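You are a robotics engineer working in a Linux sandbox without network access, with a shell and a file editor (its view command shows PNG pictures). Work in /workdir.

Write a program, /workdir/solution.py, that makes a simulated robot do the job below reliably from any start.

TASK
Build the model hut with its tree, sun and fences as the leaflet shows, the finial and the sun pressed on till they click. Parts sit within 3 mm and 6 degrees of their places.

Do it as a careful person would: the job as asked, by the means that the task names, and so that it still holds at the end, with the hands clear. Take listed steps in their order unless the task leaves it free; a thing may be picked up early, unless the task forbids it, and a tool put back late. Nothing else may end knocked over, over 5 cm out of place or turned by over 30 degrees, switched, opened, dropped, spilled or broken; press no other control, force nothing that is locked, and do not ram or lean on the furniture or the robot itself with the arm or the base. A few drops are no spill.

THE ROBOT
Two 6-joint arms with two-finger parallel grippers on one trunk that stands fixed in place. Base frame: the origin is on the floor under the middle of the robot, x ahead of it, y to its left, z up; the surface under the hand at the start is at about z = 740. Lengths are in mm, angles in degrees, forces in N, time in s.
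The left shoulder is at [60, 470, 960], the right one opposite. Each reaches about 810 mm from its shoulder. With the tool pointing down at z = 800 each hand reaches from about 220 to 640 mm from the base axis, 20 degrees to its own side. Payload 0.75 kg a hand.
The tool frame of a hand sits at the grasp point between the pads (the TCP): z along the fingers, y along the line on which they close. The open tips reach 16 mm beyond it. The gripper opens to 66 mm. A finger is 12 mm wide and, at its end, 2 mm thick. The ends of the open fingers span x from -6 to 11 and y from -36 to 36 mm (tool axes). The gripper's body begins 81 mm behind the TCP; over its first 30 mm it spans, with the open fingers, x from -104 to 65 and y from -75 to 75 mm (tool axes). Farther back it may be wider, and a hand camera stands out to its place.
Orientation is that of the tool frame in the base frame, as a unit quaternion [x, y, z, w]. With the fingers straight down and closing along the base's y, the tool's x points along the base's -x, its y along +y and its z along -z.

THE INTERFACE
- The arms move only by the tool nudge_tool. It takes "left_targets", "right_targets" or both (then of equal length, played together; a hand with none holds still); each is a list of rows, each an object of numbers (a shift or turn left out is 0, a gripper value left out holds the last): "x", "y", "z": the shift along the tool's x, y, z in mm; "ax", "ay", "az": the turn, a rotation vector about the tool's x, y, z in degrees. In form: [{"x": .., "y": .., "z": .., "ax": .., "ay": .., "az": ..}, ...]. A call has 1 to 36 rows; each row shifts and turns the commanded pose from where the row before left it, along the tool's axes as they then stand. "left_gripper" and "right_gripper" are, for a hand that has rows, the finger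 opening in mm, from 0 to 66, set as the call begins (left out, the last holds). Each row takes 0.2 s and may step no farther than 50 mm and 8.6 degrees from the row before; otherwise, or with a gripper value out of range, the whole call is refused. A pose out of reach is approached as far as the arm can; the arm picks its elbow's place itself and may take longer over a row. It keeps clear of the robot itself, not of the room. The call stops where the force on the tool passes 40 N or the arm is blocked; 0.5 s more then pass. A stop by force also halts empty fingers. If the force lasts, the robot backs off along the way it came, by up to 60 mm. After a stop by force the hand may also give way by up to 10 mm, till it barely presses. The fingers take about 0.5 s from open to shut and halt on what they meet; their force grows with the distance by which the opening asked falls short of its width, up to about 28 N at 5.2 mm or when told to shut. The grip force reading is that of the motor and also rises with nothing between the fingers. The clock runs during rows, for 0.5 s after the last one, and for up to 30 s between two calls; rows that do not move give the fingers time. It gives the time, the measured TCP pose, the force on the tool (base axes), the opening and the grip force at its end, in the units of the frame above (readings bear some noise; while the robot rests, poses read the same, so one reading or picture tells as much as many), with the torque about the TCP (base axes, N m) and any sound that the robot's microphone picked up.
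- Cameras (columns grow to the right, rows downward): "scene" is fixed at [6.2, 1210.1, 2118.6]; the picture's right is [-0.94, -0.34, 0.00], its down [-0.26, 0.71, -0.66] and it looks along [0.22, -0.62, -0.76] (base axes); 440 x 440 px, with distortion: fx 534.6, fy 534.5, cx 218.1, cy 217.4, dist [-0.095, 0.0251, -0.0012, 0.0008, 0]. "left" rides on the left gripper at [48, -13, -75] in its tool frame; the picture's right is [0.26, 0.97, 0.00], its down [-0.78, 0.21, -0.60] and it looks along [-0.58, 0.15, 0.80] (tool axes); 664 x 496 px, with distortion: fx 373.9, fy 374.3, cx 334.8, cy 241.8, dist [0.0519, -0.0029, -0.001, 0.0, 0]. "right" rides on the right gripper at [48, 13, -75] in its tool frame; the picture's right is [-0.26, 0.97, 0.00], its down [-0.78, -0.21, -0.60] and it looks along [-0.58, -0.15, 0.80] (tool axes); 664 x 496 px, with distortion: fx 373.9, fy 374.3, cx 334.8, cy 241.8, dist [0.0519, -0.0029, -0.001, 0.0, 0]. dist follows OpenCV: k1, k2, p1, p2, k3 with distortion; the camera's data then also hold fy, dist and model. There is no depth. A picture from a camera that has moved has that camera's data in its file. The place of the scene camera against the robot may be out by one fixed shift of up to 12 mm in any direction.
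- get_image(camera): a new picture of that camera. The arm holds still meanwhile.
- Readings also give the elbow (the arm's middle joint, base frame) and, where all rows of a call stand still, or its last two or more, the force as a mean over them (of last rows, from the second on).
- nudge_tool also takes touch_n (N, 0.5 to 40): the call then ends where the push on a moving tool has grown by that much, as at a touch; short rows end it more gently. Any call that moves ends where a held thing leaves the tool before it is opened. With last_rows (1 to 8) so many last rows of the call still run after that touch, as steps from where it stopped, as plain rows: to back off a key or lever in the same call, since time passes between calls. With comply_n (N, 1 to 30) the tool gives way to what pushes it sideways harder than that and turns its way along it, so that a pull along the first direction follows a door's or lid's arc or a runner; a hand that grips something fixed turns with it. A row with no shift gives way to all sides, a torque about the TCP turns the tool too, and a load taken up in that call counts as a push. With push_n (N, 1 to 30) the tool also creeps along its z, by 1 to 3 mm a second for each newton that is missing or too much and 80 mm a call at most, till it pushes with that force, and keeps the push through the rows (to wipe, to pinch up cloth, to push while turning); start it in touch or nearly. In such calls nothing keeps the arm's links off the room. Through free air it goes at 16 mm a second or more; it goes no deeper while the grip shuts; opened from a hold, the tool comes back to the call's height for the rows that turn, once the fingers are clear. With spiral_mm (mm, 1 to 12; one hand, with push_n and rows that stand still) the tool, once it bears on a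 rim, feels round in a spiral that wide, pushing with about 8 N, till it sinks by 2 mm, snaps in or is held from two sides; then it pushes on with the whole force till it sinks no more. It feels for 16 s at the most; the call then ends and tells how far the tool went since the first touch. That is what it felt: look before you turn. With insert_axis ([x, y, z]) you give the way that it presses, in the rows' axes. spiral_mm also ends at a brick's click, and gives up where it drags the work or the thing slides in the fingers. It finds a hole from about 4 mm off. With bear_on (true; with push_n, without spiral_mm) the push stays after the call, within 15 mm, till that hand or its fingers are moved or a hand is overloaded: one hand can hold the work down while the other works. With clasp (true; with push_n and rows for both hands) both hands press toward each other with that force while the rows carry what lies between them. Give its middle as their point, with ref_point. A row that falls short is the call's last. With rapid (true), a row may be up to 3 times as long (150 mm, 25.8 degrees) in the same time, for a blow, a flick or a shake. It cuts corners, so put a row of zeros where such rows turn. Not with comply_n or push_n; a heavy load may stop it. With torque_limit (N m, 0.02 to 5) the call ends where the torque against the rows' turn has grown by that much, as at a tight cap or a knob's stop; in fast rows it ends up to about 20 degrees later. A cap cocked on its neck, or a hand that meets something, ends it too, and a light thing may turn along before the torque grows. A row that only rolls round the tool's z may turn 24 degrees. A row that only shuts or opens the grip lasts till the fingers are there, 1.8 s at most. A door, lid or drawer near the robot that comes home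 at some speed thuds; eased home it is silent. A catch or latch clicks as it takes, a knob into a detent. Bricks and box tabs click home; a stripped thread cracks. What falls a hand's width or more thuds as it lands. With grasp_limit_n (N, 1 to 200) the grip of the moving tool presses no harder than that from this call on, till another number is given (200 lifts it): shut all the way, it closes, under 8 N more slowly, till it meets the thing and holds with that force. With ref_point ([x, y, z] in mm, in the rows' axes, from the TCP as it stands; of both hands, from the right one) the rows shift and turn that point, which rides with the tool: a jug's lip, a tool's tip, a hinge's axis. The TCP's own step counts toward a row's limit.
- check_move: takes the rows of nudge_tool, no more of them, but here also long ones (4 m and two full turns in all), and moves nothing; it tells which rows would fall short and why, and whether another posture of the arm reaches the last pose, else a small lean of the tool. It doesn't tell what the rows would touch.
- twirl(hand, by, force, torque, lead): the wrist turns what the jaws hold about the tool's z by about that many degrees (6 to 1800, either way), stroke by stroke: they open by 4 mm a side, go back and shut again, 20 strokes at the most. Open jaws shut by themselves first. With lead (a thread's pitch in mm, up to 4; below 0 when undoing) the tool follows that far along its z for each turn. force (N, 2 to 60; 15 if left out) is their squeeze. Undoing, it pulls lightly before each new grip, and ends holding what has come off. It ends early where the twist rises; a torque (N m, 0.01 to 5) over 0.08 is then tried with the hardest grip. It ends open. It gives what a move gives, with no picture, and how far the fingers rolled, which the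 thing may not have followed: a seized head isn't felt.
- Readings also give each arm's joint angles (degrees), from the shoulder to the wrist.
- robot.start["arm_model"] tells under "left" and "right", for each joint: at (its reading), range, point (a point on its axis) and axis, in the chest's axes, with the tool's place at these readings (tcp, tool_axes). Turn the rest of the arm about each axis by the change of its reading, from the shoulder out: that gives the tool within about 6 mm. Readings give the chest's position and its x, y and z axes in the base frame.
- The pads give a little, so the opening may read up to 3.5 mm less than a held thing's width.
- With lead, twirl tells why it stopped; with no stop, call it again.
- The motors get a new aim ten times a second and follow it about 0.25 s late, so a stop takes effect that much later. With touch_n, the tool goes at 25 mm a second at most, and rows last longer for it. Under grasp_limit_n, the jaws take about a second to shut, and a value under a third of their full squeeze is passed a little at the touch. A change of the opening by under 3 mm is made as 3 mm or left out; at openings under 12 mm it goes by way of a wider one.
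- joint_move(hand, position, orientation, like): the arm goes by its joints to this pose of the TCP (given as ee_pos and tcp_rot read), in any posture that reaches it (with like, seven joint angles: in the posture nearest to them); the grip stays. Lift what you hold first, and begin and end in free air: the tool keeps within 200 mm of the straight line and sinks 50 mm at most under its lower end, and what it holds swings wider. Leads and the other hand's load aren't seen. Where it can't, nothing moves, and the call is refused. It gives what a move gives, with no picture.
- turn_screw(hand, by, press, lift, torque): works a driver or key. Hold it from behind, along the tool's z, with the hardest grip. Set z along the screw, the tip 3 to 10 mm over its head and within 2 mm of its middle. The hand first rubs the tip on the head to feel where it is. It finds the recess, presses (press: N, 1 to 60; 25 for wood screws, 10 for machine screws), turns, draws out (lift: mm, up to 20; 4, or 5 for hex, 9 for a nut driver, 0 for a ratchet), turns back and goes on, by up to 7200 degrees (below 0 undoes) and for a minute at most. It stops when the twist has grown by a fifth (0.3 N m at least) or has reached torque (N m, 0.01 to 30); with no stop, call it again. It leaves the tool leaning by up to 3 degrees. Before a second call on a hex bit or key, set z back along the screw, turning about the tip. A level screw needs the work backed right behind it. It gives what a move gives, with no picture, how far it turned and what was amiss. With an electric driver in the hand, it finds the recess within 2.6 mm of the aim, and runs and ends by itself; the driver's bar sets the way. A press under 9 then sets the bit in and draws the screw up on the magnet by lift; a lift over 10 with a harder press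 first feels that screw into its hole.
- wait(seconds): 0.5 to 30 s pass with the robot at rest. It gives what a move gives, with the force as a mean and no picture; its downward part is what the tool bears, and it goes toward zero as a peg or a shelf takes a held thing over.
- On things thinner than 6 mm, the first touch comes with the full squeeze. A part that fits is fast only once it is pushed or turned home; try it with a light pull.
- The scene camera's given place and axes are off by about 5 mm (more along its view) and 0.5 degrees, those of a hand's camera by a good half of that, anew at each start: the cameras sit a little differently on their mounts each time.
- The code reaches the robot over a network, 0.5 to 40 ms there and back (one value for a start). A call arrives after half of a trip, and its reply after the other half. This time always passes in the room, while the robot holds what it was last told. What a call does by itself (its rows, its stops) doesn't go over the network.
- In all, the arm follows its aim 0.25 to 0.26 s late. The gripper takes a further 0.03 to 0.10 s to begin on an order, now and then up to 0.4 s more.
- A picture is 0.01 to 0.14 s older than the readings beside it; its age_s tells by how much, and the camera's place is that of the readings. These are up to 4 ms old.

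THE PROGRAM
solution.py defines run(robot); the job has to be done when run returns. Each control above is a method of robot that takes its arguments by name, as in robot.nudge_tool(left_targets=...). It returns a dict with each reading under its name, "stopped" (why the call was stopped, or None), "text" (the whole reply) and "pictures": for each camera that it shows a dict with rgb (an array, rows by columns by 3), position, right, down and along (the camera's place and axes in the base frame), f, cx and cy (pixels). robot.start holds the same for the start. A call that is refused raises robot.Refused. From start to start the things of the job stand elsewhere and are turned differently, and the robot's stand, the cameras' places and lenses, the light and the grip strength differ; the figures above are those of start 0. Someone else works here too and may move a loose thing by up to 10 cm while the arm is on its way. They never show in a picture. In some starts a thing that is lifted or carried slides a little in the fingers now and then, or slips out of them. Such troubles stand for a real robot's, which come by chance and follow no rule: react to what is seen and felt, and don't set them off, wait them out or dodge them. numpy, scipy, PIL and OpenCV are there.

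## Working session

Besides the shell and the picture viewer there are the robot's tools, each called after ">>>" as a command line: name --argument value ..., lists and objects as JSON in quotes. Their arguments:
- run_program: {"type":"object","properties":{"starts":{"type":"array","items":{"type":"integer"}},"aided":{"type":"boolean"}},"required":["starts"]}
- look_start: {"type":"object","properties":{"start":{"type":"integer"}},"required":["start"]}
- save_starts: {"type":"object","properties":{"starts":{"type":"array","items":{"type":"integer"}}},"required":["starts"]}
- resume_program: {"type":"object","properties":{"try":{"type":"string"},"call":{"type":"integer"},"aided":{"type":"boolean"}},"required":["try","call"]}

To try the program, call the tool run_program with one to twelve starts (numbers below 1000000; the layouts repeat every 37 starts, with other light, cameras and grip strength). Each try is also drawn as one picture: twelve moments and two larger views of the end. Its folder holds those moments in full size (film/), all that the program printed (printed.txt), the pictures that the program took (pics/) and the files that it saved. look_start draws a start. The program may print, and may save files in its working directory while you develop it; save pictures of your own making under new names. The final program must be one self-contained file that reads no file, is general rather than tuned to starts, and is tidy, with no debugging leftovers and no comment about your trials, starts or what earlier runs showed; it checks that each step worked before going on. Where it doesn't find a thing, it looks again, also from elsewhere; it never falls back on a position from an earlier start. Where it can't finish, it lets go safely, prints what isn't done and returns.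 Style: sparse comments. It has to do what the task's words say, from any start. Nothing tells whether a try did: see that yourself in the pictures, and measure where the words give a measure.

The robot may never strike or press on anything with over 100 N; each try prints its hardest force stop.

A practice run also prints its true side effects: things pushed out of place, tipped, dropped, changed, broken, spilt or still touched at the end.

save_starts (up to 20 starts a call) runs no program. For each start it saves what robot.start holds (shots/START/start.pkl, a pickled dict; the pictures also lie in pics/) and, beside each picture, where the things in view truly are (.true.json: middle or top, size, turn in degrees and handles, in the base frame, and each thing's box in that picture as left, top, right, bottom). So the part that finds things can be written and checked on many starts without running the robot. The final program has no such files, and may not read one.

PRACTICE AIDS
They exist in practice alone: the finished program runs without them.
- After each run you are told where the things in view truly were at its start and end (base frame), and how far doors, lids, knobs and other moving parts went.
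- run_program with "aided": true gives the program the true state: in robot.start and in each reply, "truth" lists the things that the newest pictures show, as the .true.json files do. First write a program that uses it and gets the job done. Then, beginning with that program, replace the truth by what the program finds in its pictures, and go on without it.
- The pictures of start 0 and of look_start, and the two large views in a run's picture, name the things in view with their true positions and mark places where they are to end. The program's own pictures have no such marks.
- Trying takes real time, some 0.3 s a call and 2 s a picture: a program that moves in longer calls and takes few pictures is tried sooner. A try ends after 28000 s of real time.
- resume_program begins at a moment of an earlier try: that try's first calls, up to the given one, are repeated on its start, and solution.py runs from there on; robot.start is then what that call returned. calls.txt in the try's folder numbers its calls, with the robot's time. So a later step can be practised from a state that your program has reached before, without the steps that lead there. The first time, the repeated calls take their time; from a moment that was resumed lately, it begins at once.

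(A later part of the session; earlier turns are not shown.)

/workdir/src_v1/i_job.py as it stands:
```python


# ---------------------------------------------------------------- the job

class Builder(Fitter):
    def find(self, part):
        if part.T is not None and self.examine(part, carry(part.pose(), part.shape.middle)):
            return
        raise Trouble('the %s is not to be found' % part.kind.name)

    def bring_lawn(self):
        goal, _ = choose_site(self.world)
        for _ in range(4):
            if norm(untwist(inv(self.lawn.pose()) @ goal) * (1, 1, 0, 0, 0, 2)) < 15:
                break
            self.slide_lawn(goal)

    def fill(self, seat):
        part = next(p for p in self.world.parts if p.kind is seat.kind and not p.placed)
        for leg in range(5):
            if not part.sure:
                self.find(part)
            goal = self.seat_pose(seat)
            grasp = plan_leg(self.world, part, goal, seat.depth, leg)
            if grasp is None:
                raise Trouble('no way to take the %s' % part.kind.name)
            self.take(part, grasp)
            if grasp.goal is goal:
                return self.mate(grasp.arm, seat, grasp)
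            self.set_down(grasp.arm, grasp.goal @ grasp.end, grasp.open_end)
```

```bash
cd /workdir; cat src/f_look.py src/g_hand.py
```

```text
# ---------------------------------------------------------------- looking

NUDGED = FLAT * (0.4, 0.4, 0, 0, 0, 0.15)
# Where each camera aims across the table, from how far, and with what tilt and roll.
OVERVIEW = {'left': [(70, 430, -5, 0), (70, 380, 0, -45), (240, 380, -20, 30), (400, 400, -25, 0), (400, 380, -15, 60), (560, 380, -20, -40)],
            'right': [(70, 400, 10, 0), (70, 340, 25, 45), (-100, 380, -10, -30), (-270, 400, -25, 0), (-270, 380, -15, -60), (-430, 380, -20, 40)]}


class Surveyor:
    """Moves the cameras about and keeps the world up to date."""

    def __init__(self, robot):
        self.robot, self.world = robot, World(robot)
        self.arms, self.lawn = self.world.arms, self.world.lawn
        self.rounds, self.random = 0, np.random.default_rng(1)

    def picture(self, arm):
        picture = Picture(arm, self.robot.get_image(camera=arm.side)['pictures'][arm.side])
        arm.q = picture.q
        return picture

    def travel(self, arm, q, gap=None):
        if not self.reaches(arm, q, gap):
            raise Trouble('no free way for the %s arm' % arm.side)

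    def reaches(self, arm, q, gap=66):
        """Takes an arm to q if there is a way."""
        stations = q is not None and route(self.world, arm, q, max(gap or 0, arm.gap))
        if stations:
            self.checked(arm, arm.sweep(stations, gap=gap, rest=1))
        return bool(stations)

    def checked(self, arm, done):
        part = arm.held
        if part and arm.gap < 0.75 * arm.held_width - 1:
            arm.held = part.parent = part.T = None
            part.sure = False
            raise Trouble('the %s slipped out of the fingers' % part.kind.name)
        if not done:
            raise Trouble('the arm was stopped')

    def park(self, arm):
        """Takes an arm to its own side; the other one goes first where it is in the way."""
        for mover in (arm, arm.other, arm):
            q = mover.joints(frame((300, 470 * mover.sign, 1060), DOWN))
            if (norm(q - mover.q) < 8 or self.reaches(mover, q, None)) and mover is arm:
                return
        raise Trouble('the %s arm cannot get out of the way' % arm.side)

    def overview(self, arm):
        """Pictures of an arm's half of the table, from other places each round."""
        self.park(arm.other)
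        pictures = []
        for view in OVERVIEW[arm.side]:
            for scatter in (self.rounds > 1, 0.5, 0):
                x, y, distance, tilt, roll = (470, *view) + scatter * self.random.normal(0, (30, 25, 15, 5, 20))
                target = np.array([x, y, TABLE + 20])
                R = rz(heading(target - arm.shoulder)) @ ry(-tilt) @ DOWN @ rz(roll)
                gaze = unit(np.array([-0.5, 0.135 * arm.sign, 0.86]))
                if self.reaches(arm, arm.joints(frame(target - R @ (distance * gaze + arm.mount[:3, 3]), R))):
                    pictures.append(self.picture(arm))
                    break
        if len(pictures) < 2:
            raise Trouble('the %s hand cannot look round' % arm.side)
        greys = np.vstack([p.table_colour() for p in pictures])
        arm.balance = np.median(greys / greys[:, 1:2], 0).astype(np.float32)
        for picture in pictures[:3]:
            self.world.see_fingers(picture)
        return pictures

    def locate(self, board, pictures):
        world = self.world
        if board.T is not None:
            world.loosen(board, 2 * NUDGED)
        if max(world.update(p, [board]).get(board, 0) for p in pictures) < board.kind.seen:
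            world.find_board(board, pictures)
            for picture in pictures:
                world.update(picture, [board])
        if board.T is None:
            raise Trouble('the %s is not in sight' % board.kind.name)

    def confirm(self, part, pictures):
        """Tells whether the pictures agree with a part being where it is taken to be."""
        world, support = self.world, []
        for picture in pictures:
            saved = world.save()
            world.loosen(part, SETTLED)
            support += world.align(picture, [part]).values()
            world.restore(saved)
        return not support or np.sort(support)[-2:].mean() > part.kind.seen

    def survey(self):
        """Looks over the whole table, and closely at each part that is not where it is taken to be."""
        world, pictures = self.world, []
        self.rounds += 1
        self.park(self.arms[1])
        for arm in self.arms:
            taken = self.overview(arm)
            self.locate(self.lawn, taken[:3])
            self.locate(world.trays[arm.side], taken[1:])
            pictures += taken
        if world.leaflet is None:
            world.find_leaflet(pictures)
            for part, (_, side, at, yaw) in zip(world.parts, PACKING):
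                world.put(part, world.trays[side].pose() @ frame(at, rz(yaw)), POCKET if at[2] else LOOSE, world.trays[side])
                part.sure = True
        bearing = [carrier for seat in world.filled for carrier in world.carriers(seat)]
        missing = [part for part in world.parts if part not in bearing and not (part.sure and self.confirm(part, pictures))]
        for part in missing:
            part.sure = False
        for part in sorted(missing, key=lambda p: -p.shape.radius):
            self.search(part, pictures)

    def search(self, part, pictures):
        world = self.world
        leads = likely_places(world, pictures, part)
        if part.T is not None and all(norm(part.middle() - place) > 25 for place in leads[:2]):
            leads.insert(0 if part in world.filled.values() else 1, part.middle())
        if any(self.examine(part, place) for place in leads):
            world.filled = {seat: other for seat, other in world.filled.items() if other is not part}
        elif part in world.filled.values():
            part.sure = True

    def views(self, arm, place, distance, count, ignore=()):
        """Pictures of a place from several sides."""
        pictures, ways, liked = [], [], self.random.normal(0, 0.3, 3) * (self.rounds > 1)

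        def wish(way):
            return abs(way[2] - 0.8) + way @ liked + sum(4 * max(0, 1 - angle(way, w) / 65) for w in ways)

        for _ in range(count):
            q = viewpoint(self.world, arm, place, distance, wish, ignore)
            if q is None:
                break
            ways.append(unit(carry(arm.pose(q), arm.mount[:3, 3]) - place))
            if self.reaches(arm, q):
                pictures.append(self.picture(arm))
                self.world.update(pictures[-1], self.world.boards)
        return pictures

    def nearest_arm(self, place):
        arm = min(self.arms, key=lambda a: norm(a.shoulder - place))
        self.park(arm.other)
        return arm

    def examine(self, part, place):
        pictures = self.views(self.nearest_arm(place), place, 170 + part.shape.radius, 3, [part])
        part.sure = len(pictures) > 1 and identify(self.world, pictures, part, place)
        return part.sure

    def refit(self, pictures, part, sigma, axes=None, others=()):
        """Fits a part that may have shifted a little, or else a good deal; gives its mean support."""
        world, saved, best = self.world, self.world.save(), (-1, None)
        for widening in (1, 4, 10):
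            world.loosen(part, widening * sigma, axes)
            for board in world.boards:
                world.loosen(board, min(widening, 2.5) * NUDGED)
            for other in others:
                world.loosen(other, 0.4 * min(widening, 5) * SETTLED)
            support = [world.update(p, [*world.boards, part, *others]).get(part) for p in pictures]
            support = [s for s in support if s is not None] or [0]
            if np.mean(support) > best[0] + 0.008 * widening:
                best = np.mean(support), world.save()
            world.restore(saved)
            if min(support) > 0.75 or widening > 1 and best[0] > 0.75:
                break
        world.restore(best[1])
        return best[0]


# ---------------------------------------------------------------- handling

IN_HAND = np.array([1.2, 0.5, 1.2, 1.2, 3.0, 1.2])
SLIDE = np.array([0.5, 0.1, 0.5, 0.3, 1.2, 0.3])
DRAG_LEAD = np.array([5, 3, 4, 4, 7, 22])


class Handler(Surveyor):
    """Takes parts and sets them down."""

    def settle(self, arm, T, within=0.6, tries=3):
        for _ in range(tries):
            self.checked(arm, arm.line(T, rest=1))
            if norm((arm.pose()[:3, 3] - T[:3, 3]) * (1, 1, 0.5)) < within:
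                break

    def see_held(self, arm, pictures=(), others=()):
        return self.refit([*pictures, self.picture(arm)], arm.held, SLIDE, arm.pose() @ frame(PAD), others)

    def close_on(self, part, grasp):
        arm, world = grasp.arm, self.world
        self.park(arm.other)
        world.respin(part, grasp.start)
        T = part.pose() @ grasp.tool
        rise = clear_height(part.shape, part.pose(), T)
        self.travel(arm, arm.joints(frame(backwards(T) * rise) @ T), grasp.open_start)
        if self.refit([self.picture(arm)], part, 0.3 * SETTLED) < part.kind.seen:
            part.sure = False
            raise Trouble('the %s is not where it was' % part.kind.name)
        T = part.pose() @ grasp.tool
        self.settle(arm, frame(backwards(T) * (rise - 8)) @ T, min(1.5, (grasp.open_start - grasp.width) / 7))
        self.checked(arm, arm.line(frame(backwards(T) * 3) @ T, step=7))
        self.settle(arm, T, 1.0, 2)
        hold = inv(arm.pose()) @ part.pose()
        arm.grip(0, 5)
        if not -4 < arm.gap - grasp.width < 2.5:
            part.sure = False
            self.let_go(arm, grasp.open_start, rise)
            raise Trouble('the grip missed the %s' % part.kind.name)
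        site = carry(grasp.tool, PAD)
        if part.kind.turns:
            hold = hold @ frame(site) @ turn(swing(hold[1, :3], grasp.tool[:3, 1]).T) @ frame(-site)
        hold[1, 3] -= carry(hold, site)[1]
        return hold

    def take(self, part, grasp):
        arm, hold = grasp.arm, self.close_on(part, grasp)
        arm.taken_from, T = part.pose(), arm.pose()
        self.world.put(part, T @ hold, IN_HAND, arm, T @ frame(PAD))
        arm.held, arm.held_width = part, arm.gap
        self.checked(arm, arm.trace([raised(T, h) for h in (2, 5, 9, 13, 19, 27, 35, 42)], rest=1))
        self.see_held(arm)

    def let_go(self, arm, opening, rise):
        arm.grip(opening, 4)
        arm.held, T = None, arm.pose()
        way = [frame(backwards(T) * h) @ T for h in np.r_[1, 3, np.linspace(7, rise, int(rise / 7))]]
        arm.trace([P for P in way if arm.joints(P) is not None] or [T], rest=1)

    def set_down(self, arm, goal, opening):
        """Leaves the held part on a level place or in a cradle."""
        part, world = arm.held, self.world
        self.travel(arm, arm.joints(raised(goal, 25) @ inv(part.T)))
        self.see_held(arm)
        self.settle(arm, raised(goal, 4) @ inv(part.T))
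        self.checked(arm, arm.line(raised(goal, -1.5) @ inv(part.T), step=1.5, rest=1, lead=0))
        rise = clear_height(part.shape, goal, arm.pose())
        place = frame(np.r_[part.pose()[:2, 3], goal[2, 3]], goal[:3, :3])
        world.put(part, place, (1, 1, 0.4, 0.3, 0.3, 2) if goal[2, 2] > 0.99 else (1, 1, 1, 6, 6, 0))
        self.let_go(arm, opening, rise)
        part.sure = self.refit([self.picture(arm)], part, 0.3 * SETTLED) >= part.kind.seen

    def withdraw(self, arm):
        """Goes straight up till the hand and its load are in free air."""
        obstacles = Obstacles(self.world, arm, [arm.held], alone=True)
        for _ in range(7):
            T = frame(20 * (UP if arm.held else backwards(arm.pose()))) @ arm.pose()
            if obstacles.gap(arm.laden_balls()) > 12 or arm.joints(T) is None:
                break
            arm.line(T, step=6, rest=1)
            self.checked(arm, True)

    def put_away(self, arm):
        """Leaves the held part on a free spot, or else where it came from."""
        part, world = arm.held, self.world
        self.see_held(arm)
        obstacles, options = Obstacles(world, arm, [part], alone=True), [(50, arm.taken_from, min(66, arm.held_width + 8))]
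        for rest, spin in itertools.product(resting_poses(world, part, [arm]), part.kind.spins):
            T = rest @ spin @ inv(part.T)
            cost = max(strain(arm, T), strain(arm, raised(T, 30)))
            if cost < min(option[0] for option in options) and T[2, 2] < -0.3:
                tight, opening = hand_room(obstacles, arm, T, arm.held_width, 40)
                options.append((cost + tight, rest @ spin, opening))
        self.set_down(arm, *min(options, key=lambda o: o[0])[1:])

    def slide_lawn(self, goal):
        """Pinches the lawn between two sockets and slides it toward the goal."""
        world, lawn = self.world, self.lawn
        grip = lawn_grip(world, goal)
        if grip is None:
            return
        arm, tool, goal = grip
        self.park(arm.other)
        self.travel(arm, arm.joints(raised(lawn.pose(), 35) @ tool), 66)
        if self.refit([self.picture(arm)], lawn, NUDGED) < LAWN.seen:
            raise Trouble('the lawn is not where it was')

        def sinks(depth, aside):
            arm.line(raised(lawn.pose(), depth) @ tool @ frame((0, aside, 0)), step=2.5, rest=1, lead=0)
            return (arm.pose() @ inv(tool))[2, 3] < lawn.pose()[2, 3] + 3.5

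        for aside in (0, 0, 1, -1):
            self.settle(arm, raised(lawn.pose(), 13) @ tool)
            world.update(self.picture(arm), world.boards)
            self.settle(arm, raised(lawn.pose(), 10) @ tool @ frame((0, aside, 0)), 0.4)
            if sinks(-1, aside) or sinks(-5, aside):
                break
        else:
            raise Trouble('the fingers missed the sockets')
        arm.grip(0, 3)
        lead = np.zeros(6)

        def dragged():
            T = arm.pose() @ inv(tool)
            return frame((*T[:2, 3], goal[2, 3]), rz(heading(T[:3, 0])))

        for _ in range(8 + len(slide_poses(lawn.pose(), goal))):
            poses = slide_poses(dragged(), goal)[1:4]
            if slide_length(dragged(), goal) < 6 or not arm.trace([P @ tool for P in poses], lead=lead):
                break
            lead = np.clip(lead + 0.6 * (arm.joints(poses[-1] @ tool) - arm.q), -DRAG_LEAD, DRAG_LEAD)
        arm.follow([arm.q] * 2, lead=lead / 2)
        arm.follow([arm.q] * 2, lead=0)
        world.put(lawn, dragged(), FLAT * 3)
        self.let_go(arm, 66, 45)
        if world.update(self.picture(arm), world.boards).get(lawn, 0) < LAWN.seen:
            raise Trouble('the lawn did not follow the hand')
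        self.views(arm, lawn.pose()[:3, 3], 330, 2)
```

```bash
cd /workdir; cat src/h_mate.py src/i_job.py src/z_debug.py
```

```text
# ---------------------------------------------------------------- putting parts in

# The way in: share of the tilt, the leading corner's distance from the seat's wall, and its height over the mouth.
HOVER, READY = (1, 1.8, 22), (1, 1.8, 2)
ENTRY = np.array([READY, (1, 1.8, -2), (1, -1.5, -3), (1, -1.5, -4), (0, -1.2, -6)])
ENTRY_ROWS = (4, 5, 1, 9)


class Entry:
    """The poses of a part on its way into a seat, tipped so that one corner goes first and finds the seat's wall."""

    def __init__(self, seat, spin, bearing, scale=1.0, aside=(0, 0)):
        self.seat, self.spin, self.aside = seat, spin, np.r_[aside, 0]
        way = rz(bearing)[:2, 0]
        self.way = np.sign(way) if seat.kind.turns else way
        self.tilt = scale * seat.tilt

    def pose(self, goal, share, inward, height):
        corner = np.r_[self.way * self.seat.half, self.seat.kind.shape.points[:, 2].min()]
        shift = np.r_[self.way * (self.tilt > 0) * (inward if self.seat.over_peg else -inward), self.seat.depth + height]
        x, y = share * self.way * self.tilt
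        return goal @ frame(corner + shift + self.aside, rot((-y, x, 0))) @ frame(-corner) @ self.spin


def astride(part, R):
    """The tool pose that sets the two fingertips astride a part's top."""
    top = carry(part.pose(), (0, 0, part.shape.points[:, 2].max() - 1.8))
    return frame(top - R @ (3.5 - np.clip(16 * R[2, 0], -4.5, 4.5), 0, FINGER_TIP), R)


class Fitter(Handler):
    """Puts held parts into their seats."""

    def entries(self, arm, seat, spin):
        """The ways in that the hand has room for, the easiest first."""
        part, goal, options = arm.held, self.world.seat_pose(seat), []
        obstacles = Obstacles(self.world, arm, [part], alone=True)
        for scale in (1, 0.5, 0):
            for bearing in range(45, 405, 90 if seat.kind.turns else 45) if scale and seat.tilt.any() else (45,):
                entry = Entry(seat, spin, bearing, scale)
                tools = [entry.pose(goal, *stage) @ inv(part.T) for stage in (HOVER, ENTRY[3], (0, 0, -seat.depth))]
                if all(arm.joints(T) is not None for T in tools):
                    room = min(obstacles.gap(moved(T, hand_balls(arm.gap)), 8) for T in tools)
                    if room > 0.5:
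                        options.append((max(strain(arm, T) for T in tools[:2]) + 3 / room + 4 * (1 - scale), entry))
        if not options:
            raise Trouble('no room for the hand')
        options.sort(key=lambda o: o[0])
        return [entry for cost, entry in options if cost < options[0][0] + 1.8]

    def post_observer(self, arm, part, seat, tools):
        """Brings the other hand's camera to where it sees the part and its seat from the side."""
        goal = self.world.seat_pose(seat)
        target = carry(goal, (0, 0, seat.depth + 10))
        own = unit(carry(arm.pose(), arm.mount[:3, 3]) - target)
        facing = goal[:3, 1] * (part.kind.turns == 2)

        def wish(way):
            square = abs(way @ facing)
            return 3 * (way @ own) ** 2 + 4 * (way[2] - 0.45) ** 2 + 6 * max(0, square - 0.8, facing.any() * 0.4 - square)

        reserved = [arm.balls(arm.joints(T))[::3] + (0, 0, 0, 15) for T in tools if arm.joints(T) is not None]
        for distance in (170, 220, 280):
            q = viewpoint(self.world, arm.other, target, distance + 0.4 * part.shape.radius, wish, [part, *self.world.carriers(seat)], reserved)
            if self.reaches(arm.other, q):
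                break

    def height(self, part, seat):
        return carry(inv(self.world.seat_pose(seat)), part.pose()[:3, 3])[2]

    def enter(self, arm, seat, entry):
        """One try at the seat; tells whether the part went down."""
        part, goal = arm.held, self.world.seat_pose(seat)

        def tool(*stage):
            return entry.pose(goal, *stage) @ inv(part.T)

        self.settle(arm, tool(1, 1.8, 5), 0.6, 2)
        self.settle(arm, tool(*READY), 0.5 if entry.tilt.all() else 0.25, 5)
        stages = np.vstack([np.linspace(a, b, n + 1)[1:] for (a, b), n in zip(itertools.pairwise(ENTRY), ENTRY_ROWS)])
        self.checked(arm, arm.trace([tool(*stage) for stage in (stages if entry.tilt.any() else stages[:4])], lead=0, rest=1))
        entry.aside = np.zeros(3)
        for _ in range(12):
            height = self.height(part, seat)
            if height < 1.2:
                return True
            aim = max(height - (5 if height > seat.depth - 6 else 14), -2)
            self.checked(arm, arm.trace([tool(0, 0, h - seat.depth) for h in np.linspace(height, aim, 6)[1:]], lead=0, rest=1))
            if self.height(part, seat) > (height + aim) / 2 + 0.5:
                break
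        return self.height(part, seat) < (6 if seat.clicks else 3)

    def mate(self, arm, seat, grasp):
        part, world = arm.held, self.world
        for attempt in range(10):
            entries = self.entries(arm, seat, grasp.end)
            entry, goal = entries[attempt % len(entries)], world.seat_pose(seat)
            tools = [entry.pose(goal, *stage) @ inv(part.T) for stage in (HOVER, READY, (0, 0, -seat.depth))]
            if attempt:
                self.checked(arm, arm.line(raised(arm.pose(), seat.depth + 12 - self.height(part, seat)), step=6))
                self.settle(arm, tools[0], 2, 1)
            else:
                self.travel(arm, arm.joints(tools[0]))
                self.post_observer(arm, part, seat, tools + [other.pose(goal, *HOVER) @ inv(part.T) for other in entries[1:]])
            if self.see_held(arm, [self.picture(arm.other)], world.neighbours(seat)) < 0.4:
                raise Trouble('the %s does not sit in the fingers as it should' % part.kind.name)
            entry.aside = np.r_[(attempt >= 2) * 0.35 * math.sqrt(attempt) * rz(137.5 * attempt + 175)[:2, 0], 0]
            if self.enter(arm, seat, entry):
                break
        else:
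            raise Trouble('the %s does not go in' % part.kind.name)
        place = world.seat_pose(seat) @ grasp.end
        world.put(part, raised(place, seat.clicks), SETTLED, self.lawn)
        self.let_go(arm, grasp.open_end, clear_height(part.shape, place, arm.pose()))
        part.sure = self.gauge(arm, part, seat) >= part.kind.seen
        if not self.adopt(seat):
            raise Trouble('the %s does not sit right' % part.kind.name)

    def gauge(self, arm, part, seat):
        pictures = [self.picture(arm.other), self.picture(arm)]
        return self.refit(pictures, part, 0.5 * SETTLED + seat.clicks * np.array([0.6, 0.6, 1, 0, 0, 0]), None, self.world.neighbours(seat))

    def adopt(self, seat):
        """Counts a seat as filled if a part is known to sit in it."""
        world = self.world
        for part in world.loose():
            if part.kind is seat.kind and part.sure and seat not in world.filled and part.misfit(world.seat_pose(seat)) < 1 + seat.clicks:
                world.filled[seat] = part
                if part.parent is not self.lawn:
                    world.put(part, part.pose(), SETTLED, self.lawn)
        return seat in world.filled

    def press_pose(self, part, opening):
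        """The arm and the tool pose for pressing a part, as near to upright as may be."""
        options = []
        for arm in self.arms:
            obstacles = Obstacles(self.world, arm, [part], alone=True)
            for yaw, lean in itertools.product(range(-90, 91, 30), range(-60, 61, 5)):
                T = astride(part, rz(heading(part.middle() - arm.shoulder) + yaw) @ ry(lean) @ DOWN)
                cost = strain(arm, raised(T, 22)) + (lean / 12) ** 2 + abs(yaw) / 90
                if cost < np.inf and obstacles.gap(moved(raised(T, -5), hand_balls(opening))) > 2:
                    options.append((cost, arm, T))
        if not options:
            raise Trouble('no way to press the %s' % part.kind.name)
        return min(options, key=lambda o: o[0])[1:]

    def press(self, arm, T, firmness):
        """Pushes straight down from T, harder and harder, and steers against any drift to the side."""
        self.settle(arm, raised(T, 7))
        self.checked(arm, arm.line(T, step=2, lead=0))
        sideways = np.zeros(3)
        for force in range(6, 70, 4):
            lead = arm.lead_for(sideways - force * UP)
            done = arm.trace([T] * 2, lead=lead, rest=2)
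            miss = (T - arm.pose())[:3, 3]
            sideways += miss * (1, 1, 0)
            if not done or arm.reply[arm.side + '_force'][2] > firmness or norm(miss) > 8:
                break
        arm.follow([arm.q], lead=lead / 2)
        for _ in range(2):
            if arm.line(raised(T, 22), step=5, rest=1):
                break

    def lock(self, seat):
        """Presses a part till it is seen to have snapped down."""
        part = self.world.filled[seat]
        opening = 0.6 * part.kind.holds[0][2] - 8.5
        for firmness in (24, 28, 32):
            arm, T = self.press_pose(part, opening)
            if norm(arm.pose()[:3, 3] - T[:3, 3]) > 100:
                self.park(arm.other)
            self.travel(arm, arm.joints(raised(T, 22)), opening)
            self.post_observer(arm, part, seat, [T])
            self.gauge(arm, part, seat)
            before = self.height(part, seat)
            self.press(arm, astride(part, T[:3, :3]), firmness)
            if self.gauge(arm, part, seat) < part.kind.seen:
                raise Trouble('the %s is gone from its seat' % part.kind.name)
            if self.height(part, seat) < max(0.3, min(before - 0.6, 1)):
                return True
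        return False


# ---------------------------------------------------------------- the job

class Builder(Fitter):
    def __init__(self, robot):
        super().__init__(robot)
        self.lawn_moves, self.locked = 0, {}

    def bring_lawn(self):
        goal = choose_site(self.world)
        while self.lawn_moves < 5 and slide_length(self.lawn.pose(), goal) > 15:
            self.lawn_moves += 1
            self.slide_lawn(goal)
        self.lawn_moves = 5

    def fill(self, seat):
        world = self.world
        self.locked.pop(seat, None)
        part = min((p for p in world.loose() if p.kind is seat.kind), key=lambda p: (not p.sure, p.parent is not None))
        for leg in range(5):
            if part.T is None or (part.kind is SUN or not part.sure) and not self.examine(part, part.middle()):
                raise Trouble('the %s is not to be seen' % part.kind.name)
            goal = world.seat_pose(seat)
            grasp = plan_leg(world, part, goal, seat.depth, leg)
            if grasp is None:
                part.sure = False
                raise Trouble('no way to take the %s' % part.kind.name)
            self.take(part, grasp)
            if grasp.goal is goal:
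                return self.mate(grasp.arm, seat, grasp)
            self.set_down(grasp.arm, grasp.goal @ grasp.end, grasp.open_end)
        raise Trouble('the %s cannot be brought to its seat' % part.kind.name)

    def inspect(self):
        """Measures the finished model from several sides."""
        world = self.world
        for at, z in ((HUT, 70), (POLE_AT, 90), (TREE_AT, 60), ((HUT[0], -80), 25)):
            place = carry(self.lawn.pose(), (*at, z))
            for picture in self.views(self.nearest_arm(place), place, 260, 2):
                for part in world.parts:
                    world.loosen(part, 0.5 * SETTLED)
                world.update(picture, [self.lawn, *world.parts])

    def clear_hands(self):
        for arm in self.arms:
            self.withdraw(arm)
        for arm in self.arms:
            if arm.held:
                self.park(arm.other)
                self.put_away(arm)

    def build(self):
        self.clear_hands()
        self.survey()
        if not self.world.filled and self.lawn_moves < 5:
            self.bring_lawn()
        for seat in SEATS:
            if not self.adopt(seat):
                self.fill(seat)
            if seat.clicks and seat not in self.locked:
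                self.locked[seat] = self.lock(seat)
        self.inspect()

    def finish(self):
        for arm in self.arms:
            try:
                self.withdraw(arm)
                if arm.held:
                    arm.send([raised(arm.command, -300)], touch_n=12)
                    self.let_go(arm, min(66, arm.gap + 12), 50)
                self.park(arm)
            except Trouble as trouble:
                print('The %s hand stays where it is: %s.' % (arm.side, trouble))

    def report(self):
        world, faults = self.world, []
        for seat in SEATS:
            if seat not in world.filled:
                faults.append('a %s is not in place' % seat.kind.name)
            elif world.filled[seat].misfit(self.lawn.pose() @ seat.T) > 1:
                faults.append('a %s sits askew' % seat.kind.name)
            elif seat.clicks and not self.locked.get(seat):
                faults.append('the %s was not seen to click' % seat.kind.name)
        print('Not done: %s.' % '; '.join(faults) if faults else 'The model is built.')


def run(robot):
    builder, setbacks = Builder(robot), []
    while len(setbacks) < 20 and setbacks.count(len(builder.world.filled)) < 6:
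        try:
            builder.build()
            break
        except Exception as trouble:
            print('Looking again: %s.' % trouble)
            setbacks.append(len(builder.world.filled))
    builder.finish()
    builder.report()


import pickle, time, os, traceback, functools
np.set_printoptions(precision=2, suppress=True, linewidth=220)
LOG = open('log.txt', 'w', buffering=1); T0 = time.time(); COUNT = [0, 0]
def log(*a): print('%4d %4.0f' % (COUNT[1], time.time() - T0), *a, file=LOG)
def dump(w):
    ix = lambda p: None if p is None else ('a', w.arms.index(p)) if isinstance(p, Arm) else ('b', w.bodies.index(p))
    return dict(arms=[{k: (ix(v) if k == 'held' else {a: b for a, b in v.items() if a != 'pictures'} if k == 'reply' else v.copy() if hasattr(v, 'copy') else v) for k, v in vars(a).items() if k not in ('robot', 'other')} for a in w.arms],
                bodies=[(ix(b.parent), b.T, (b in w.filled.values(), b.sure)) for b in w.bodies], filled={SEATS.index(s): w.bodies.index(p) for s, p in w.filled.items()}, cov=w.cov.copy(), leaflet=w.leaflet and w.leaflet[1])
def undump(w, d):
    ix = lambda p: None if p is None else (w.arms if p[0] == 'a' else w.bodies)[p[1]]
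    for a, v in zip(w.arms, d['arms']): vars(a).update(v); a.held = ix(v['held']); a.par = a.par.copy()
    for b, (p, T, placed) in zip(w.bodies, d['bodies']): b.parent, b.T, (_, b.sure) = ix(p), T, placed or (False, False)
    w.filled = {SEATS[k]: w.bodies[i] for k, i in d.get('filled', {}).items()}
    w.cov = d['cov'].copy()
    if d['leaflet'] is not None: w.leaflet = (LEAFLET, d['leaflet'])
class Counting:
    def __init__(s, robot): s.r, s.start, s.Refused = robot, robot.start, robot.Refused
    def __getattr__(s, name):
        def call(**k):
            r = getattr(s.r, name)(**k); COUNT[1] += 1
            if name == 'get_image': s.image = r
            if name != 'get_image' and (r.get('stopped') or any(w in r['text'] for w in ('out of reach', 'click', 'thud', 'ound', 'crack'))):
                log('REPLY', r.get('stopped'), [l for l in r['text'].split('\n') if not l.startswith(('left_', 'right_', 'chest', 't:'))])
            return r
        return call
os.makedirs('dbg', exist_ok=True)
_picture = Surveyor.picture
def picture(self, arm):
    p = _picture(self, arm); COUNT[0] += 1; p.n = COUNT[0]
    data = dict(self.robot.image['pictures'][arm.side]); data['rgb'] = cv2.imencode('.png', data['rgb'])[1]
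    d = dump(self.world); d['cov'] = d['cov'].astype(np.float32)
    pickle.dump(dict(side=arm.side, data=data, state=d), open('dbg/%03d.pkl' % p.n, 'wb'))
    return p
Surveyor.picture = picture
def save_fit(w, p):
    if hasattr(p, 'n'): pickle.dump([(b.pose() if b.T is not None else None) for b in w.bodies] + [p.pose(), p.arm.eye()], open('dbg/%03d.fit' % p.n, 'wb'))
def short(name): return ''.join(w[0] for w in name.split()) if ' ' in name else name[:3]
_update = World.update
def update(self, p, bodies):
    r = _update(self, p, bodies); save_fit(self, p)
    log('   pic', getattr(p, 'n', 0), p.arm.side[0], ' '.join('%s:%.0f' % (short(b.kind.name), 100 * v) for b, v in r.items()))
    return r
World.update = update
def after(cls, name, note):
    f = getattr(cls, name)
    def g(self, *a, **k):
        r = f(self, *a, **k); note(self, r, *a, **k); return r
    setattr(cls, name, g)
def before(cls, name, note):
    f = getattr(cls, name)
    def g(self, *a, **k):
        note(self, *a, **k); return f(self, *a, **k)
    setattr(cls, name, g)
def pose_text(T): return '%s yaw %.0f tilt %.1f' % (T[:3, 3].round(1), heading(T[:3, 0]), angle(T[:3, 2], UP))
def rel(self, seat, part, nominal=False):
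    T = inv(self.lawn.pose() @ seat.T if nominal else self.world.seat_pose(seat)) @ part.pose(); yaw = heading(T[:3, 0]); k = part.kind.turns
    return untwist(T @ turn(rz(-round(yaw * k / 360) * 360 / k if k else -yaw)))
after(Surveyor, 'refit', lambda s, r, pics, *a, **k: [save_fit(s.world, p) for p in pics])
before(Handler, 'take', lambda s, part, g: log('TAKE', part.kind.name, g.arm.side, 'cost %.1f' % g.cost, 'lean %.0f' % angle(g.tool[:3, 2], -UP), carry(g.tool, PAD), g.width, g.open_start, g.open_end, 'from', pose_text(part.pose()), 'to', g.goal[:3, 3].round(), 'pic', COUNT[0] + 1))
after(Handler, 'take', lambda s, r, part, g: log(' held', g.arm.gap, untwist(part.T @ g.tool)))
after(Handler, 'set_down', lambda s, r, *a: log(' set down'))
before(Handler, 'put_away', lambda s, arm: log('PUT AWAY', arm.held.kind.name))
before(Handler, 'slide_lawn', lambda s, goal: log('SLIDE', pose_text(s.lawn.pose()), 'to', pose_text(goal)))
after(Handler, 'slide_lawn', lambda s, r, goal: log(' slid', pose_text(s.lawn.pose())))
before(Surveyor, 'survey', lambda s: log('SURVEY', s.rounds + 1, 'pic', COUNT[0] + 1))
after(Surveyor, 'examine', lambda s, r, part, place: log('EXAMINE', part.kind.name, r, place.round(), pose_text(part.pose()) if part.T is not None else None, 'pic', COUNT[0]))
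SEAT = [None]
def _seen(s, r, arm, pictures=(), others=()):
    seat = SEAT[0]
    if pictures: log(' sight %.2f' % r, 'hold', untwist(turn(DOWN) @ arm.held.T)[:3], 'rel', rel(s, seat, arm.held), 'seat', (inv(s.lawn.pose() @ seat.T) @ s.world.seat_pose(seat))[:3, 3], 'pic', COUNT[0])
    elif r < 0.6: log(' weak hold %.2f' % r, 'pic', COUNT[0])
after(Handler, 'see_held', _seen)
before(Fitter, 'mate', lambda s, arm, seat, g: SEAT.__setitem__(0, seat))
after(Fitter, 'enter', lambda s, r, arm, seat, e: log(' ENTER', short(seat.kind.name), r, e.way, e.tilt, rel(s, seat, arm.held)))
before(Fitter, 'press', lambda s, arm, T, f: log(' PRESS', arm.side, 'lean %.0f' % angle(T[:3, 2], -UP), f))
after(Fitter, 'lock', lambda s, r, seat: log('LOCK', r))
after(Fitter, 'gauge', lambda s, r, arm, part, seat: log('GAUGE', seat.kind.name, '%.2f' % r, rel(s, seat, part), 'misfit %.2f' % part.misfit(s.lawn.pose() @ seat.T), 'pic', COUNT[0]))
after(Builder, 'inspect', lambda s, r: log('INSPECT', ' '.join('%s:%.2f' % (short(seat.kind.name), p.misfit(s.lawn.pose() @ seat.T)) for seat, p in s.world.filled.items())))
before(Builder, 'fill', lambda s, seat: checkpoint(s, 'seat%d' % SEATS.index(seat)))
before(Builder, 'lock', lambda s, seat: checkpoint(s, 'lock%d' % SEATS.index(seat)))
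_build = Builder.build
def build(self):
    try: _build(self)
    except Exception as e:
        where = ' < '.join(f.name for f in traceback.extract_tb(e.__traceback__)[::-1] if f.name not in ('g', 'build'))
        log('TROUBLE', e, '|', where if isinstance(e, Trouble) else traceback.format_exc(), 'pic', COUNT[0]); checkpoint(self, 'trouble%d' % self.rounds); raise
Builder.build = build
TRACE = [None]
_enter = Fitter.enter
def enter(self, arm, seat, e):
    TRACE[0] = (self, seat)
    try: return _enter(self, arm, seat, e)
    finally: TRACE[0] = None
Fitter.enter = enter
def traced(arm, r, poses, **k):
    if TRACE[0] and arm.held:
        s, seat = TRACE[0]; S = inv(s.world.seat_pose(seat)); log('    at', rel(s, seat, arm.held), 'err', carry(S, arm.held.pose()[:3, 3]) - carry(S, (poses[-1] @ arm.held.T)[:3, 3]), 'F', arm.reply[arm.side + '_force'])
    elif 'lead' in k and np.any(k['lead']): log('    lead', k['lead'], 'err', arm.pose()[:3, 3] - poses[-1][:3, 3], 'F', arm.reply.get(arm.side + '_mean force'), arm.reply[arm.side + '_force'], arm.gap)
after(Arm, 'trace', traced)
SERVO = open('servo.pkl', 'ab', buffering=0)
_follow = Arm.follow
def follow(arm, path, lead=None, **k):
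    q0, side0, m = arm.q, arm.band_side.copy(), arm.band_middle.copy()
    r = _follow(arm, path, lead, **k)
    pickle.dump(dict(call=COUNT[1], arm=arm.side, q0=q0, side0=side0, side=arm.band_side.copy(), m=m, path=np.array(path), lead=lead, q=arm.q, aim=solve(arm.shoulder, arm.command), done=r, rest=k.get('rest', 0), held=arm.held and arm.held.kind.name, F=arm.reply[arm.side + '_force']), SERVO)
    return r
Arm.follow = follow
def checkpoint(self, name):
    d = dump(self.world); d['job'] = dict(rounds=self.rounds, lawn_moves=self.lawn_moves); d['locked'] = [SEATS.index(s) for s in self.locked]
    pickle.dump(d, open('dbg/%d.state' % COUNT[1], 'wb')); log('   CHECKPOINT', name, 'call', COUNT[1])
def resumed(robot, run, call, skip=True):
    c = Counting(robot); d = pickle.load(open('/workdir/runs/%s/dbg/%d.state' % (run, call), 'rb'))
    c.start = pickle.load(open('/workdir/shots/0/start.pkl', 'rb')); h = Builder(c); c.start = robot.start
    COUNT[1] = call; undump(h.world, d); vars(h).update(d.get('job', dict(rounds=1, lawn_moves=5))); h.locked = {SEATS[k]: True for k in d.get('locked', [11])}
    for a in h.arms: a.note(robot.start)
    if skip: h.survey = lambda f=h.survey, n=[]: f() if n else n.append(1)
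    return h
_run = run
def run(robot): _run(Counting(robot))
def go_on(h):
    globals()['Builder'] = lambda robot: h
    _run(h.robot)
```

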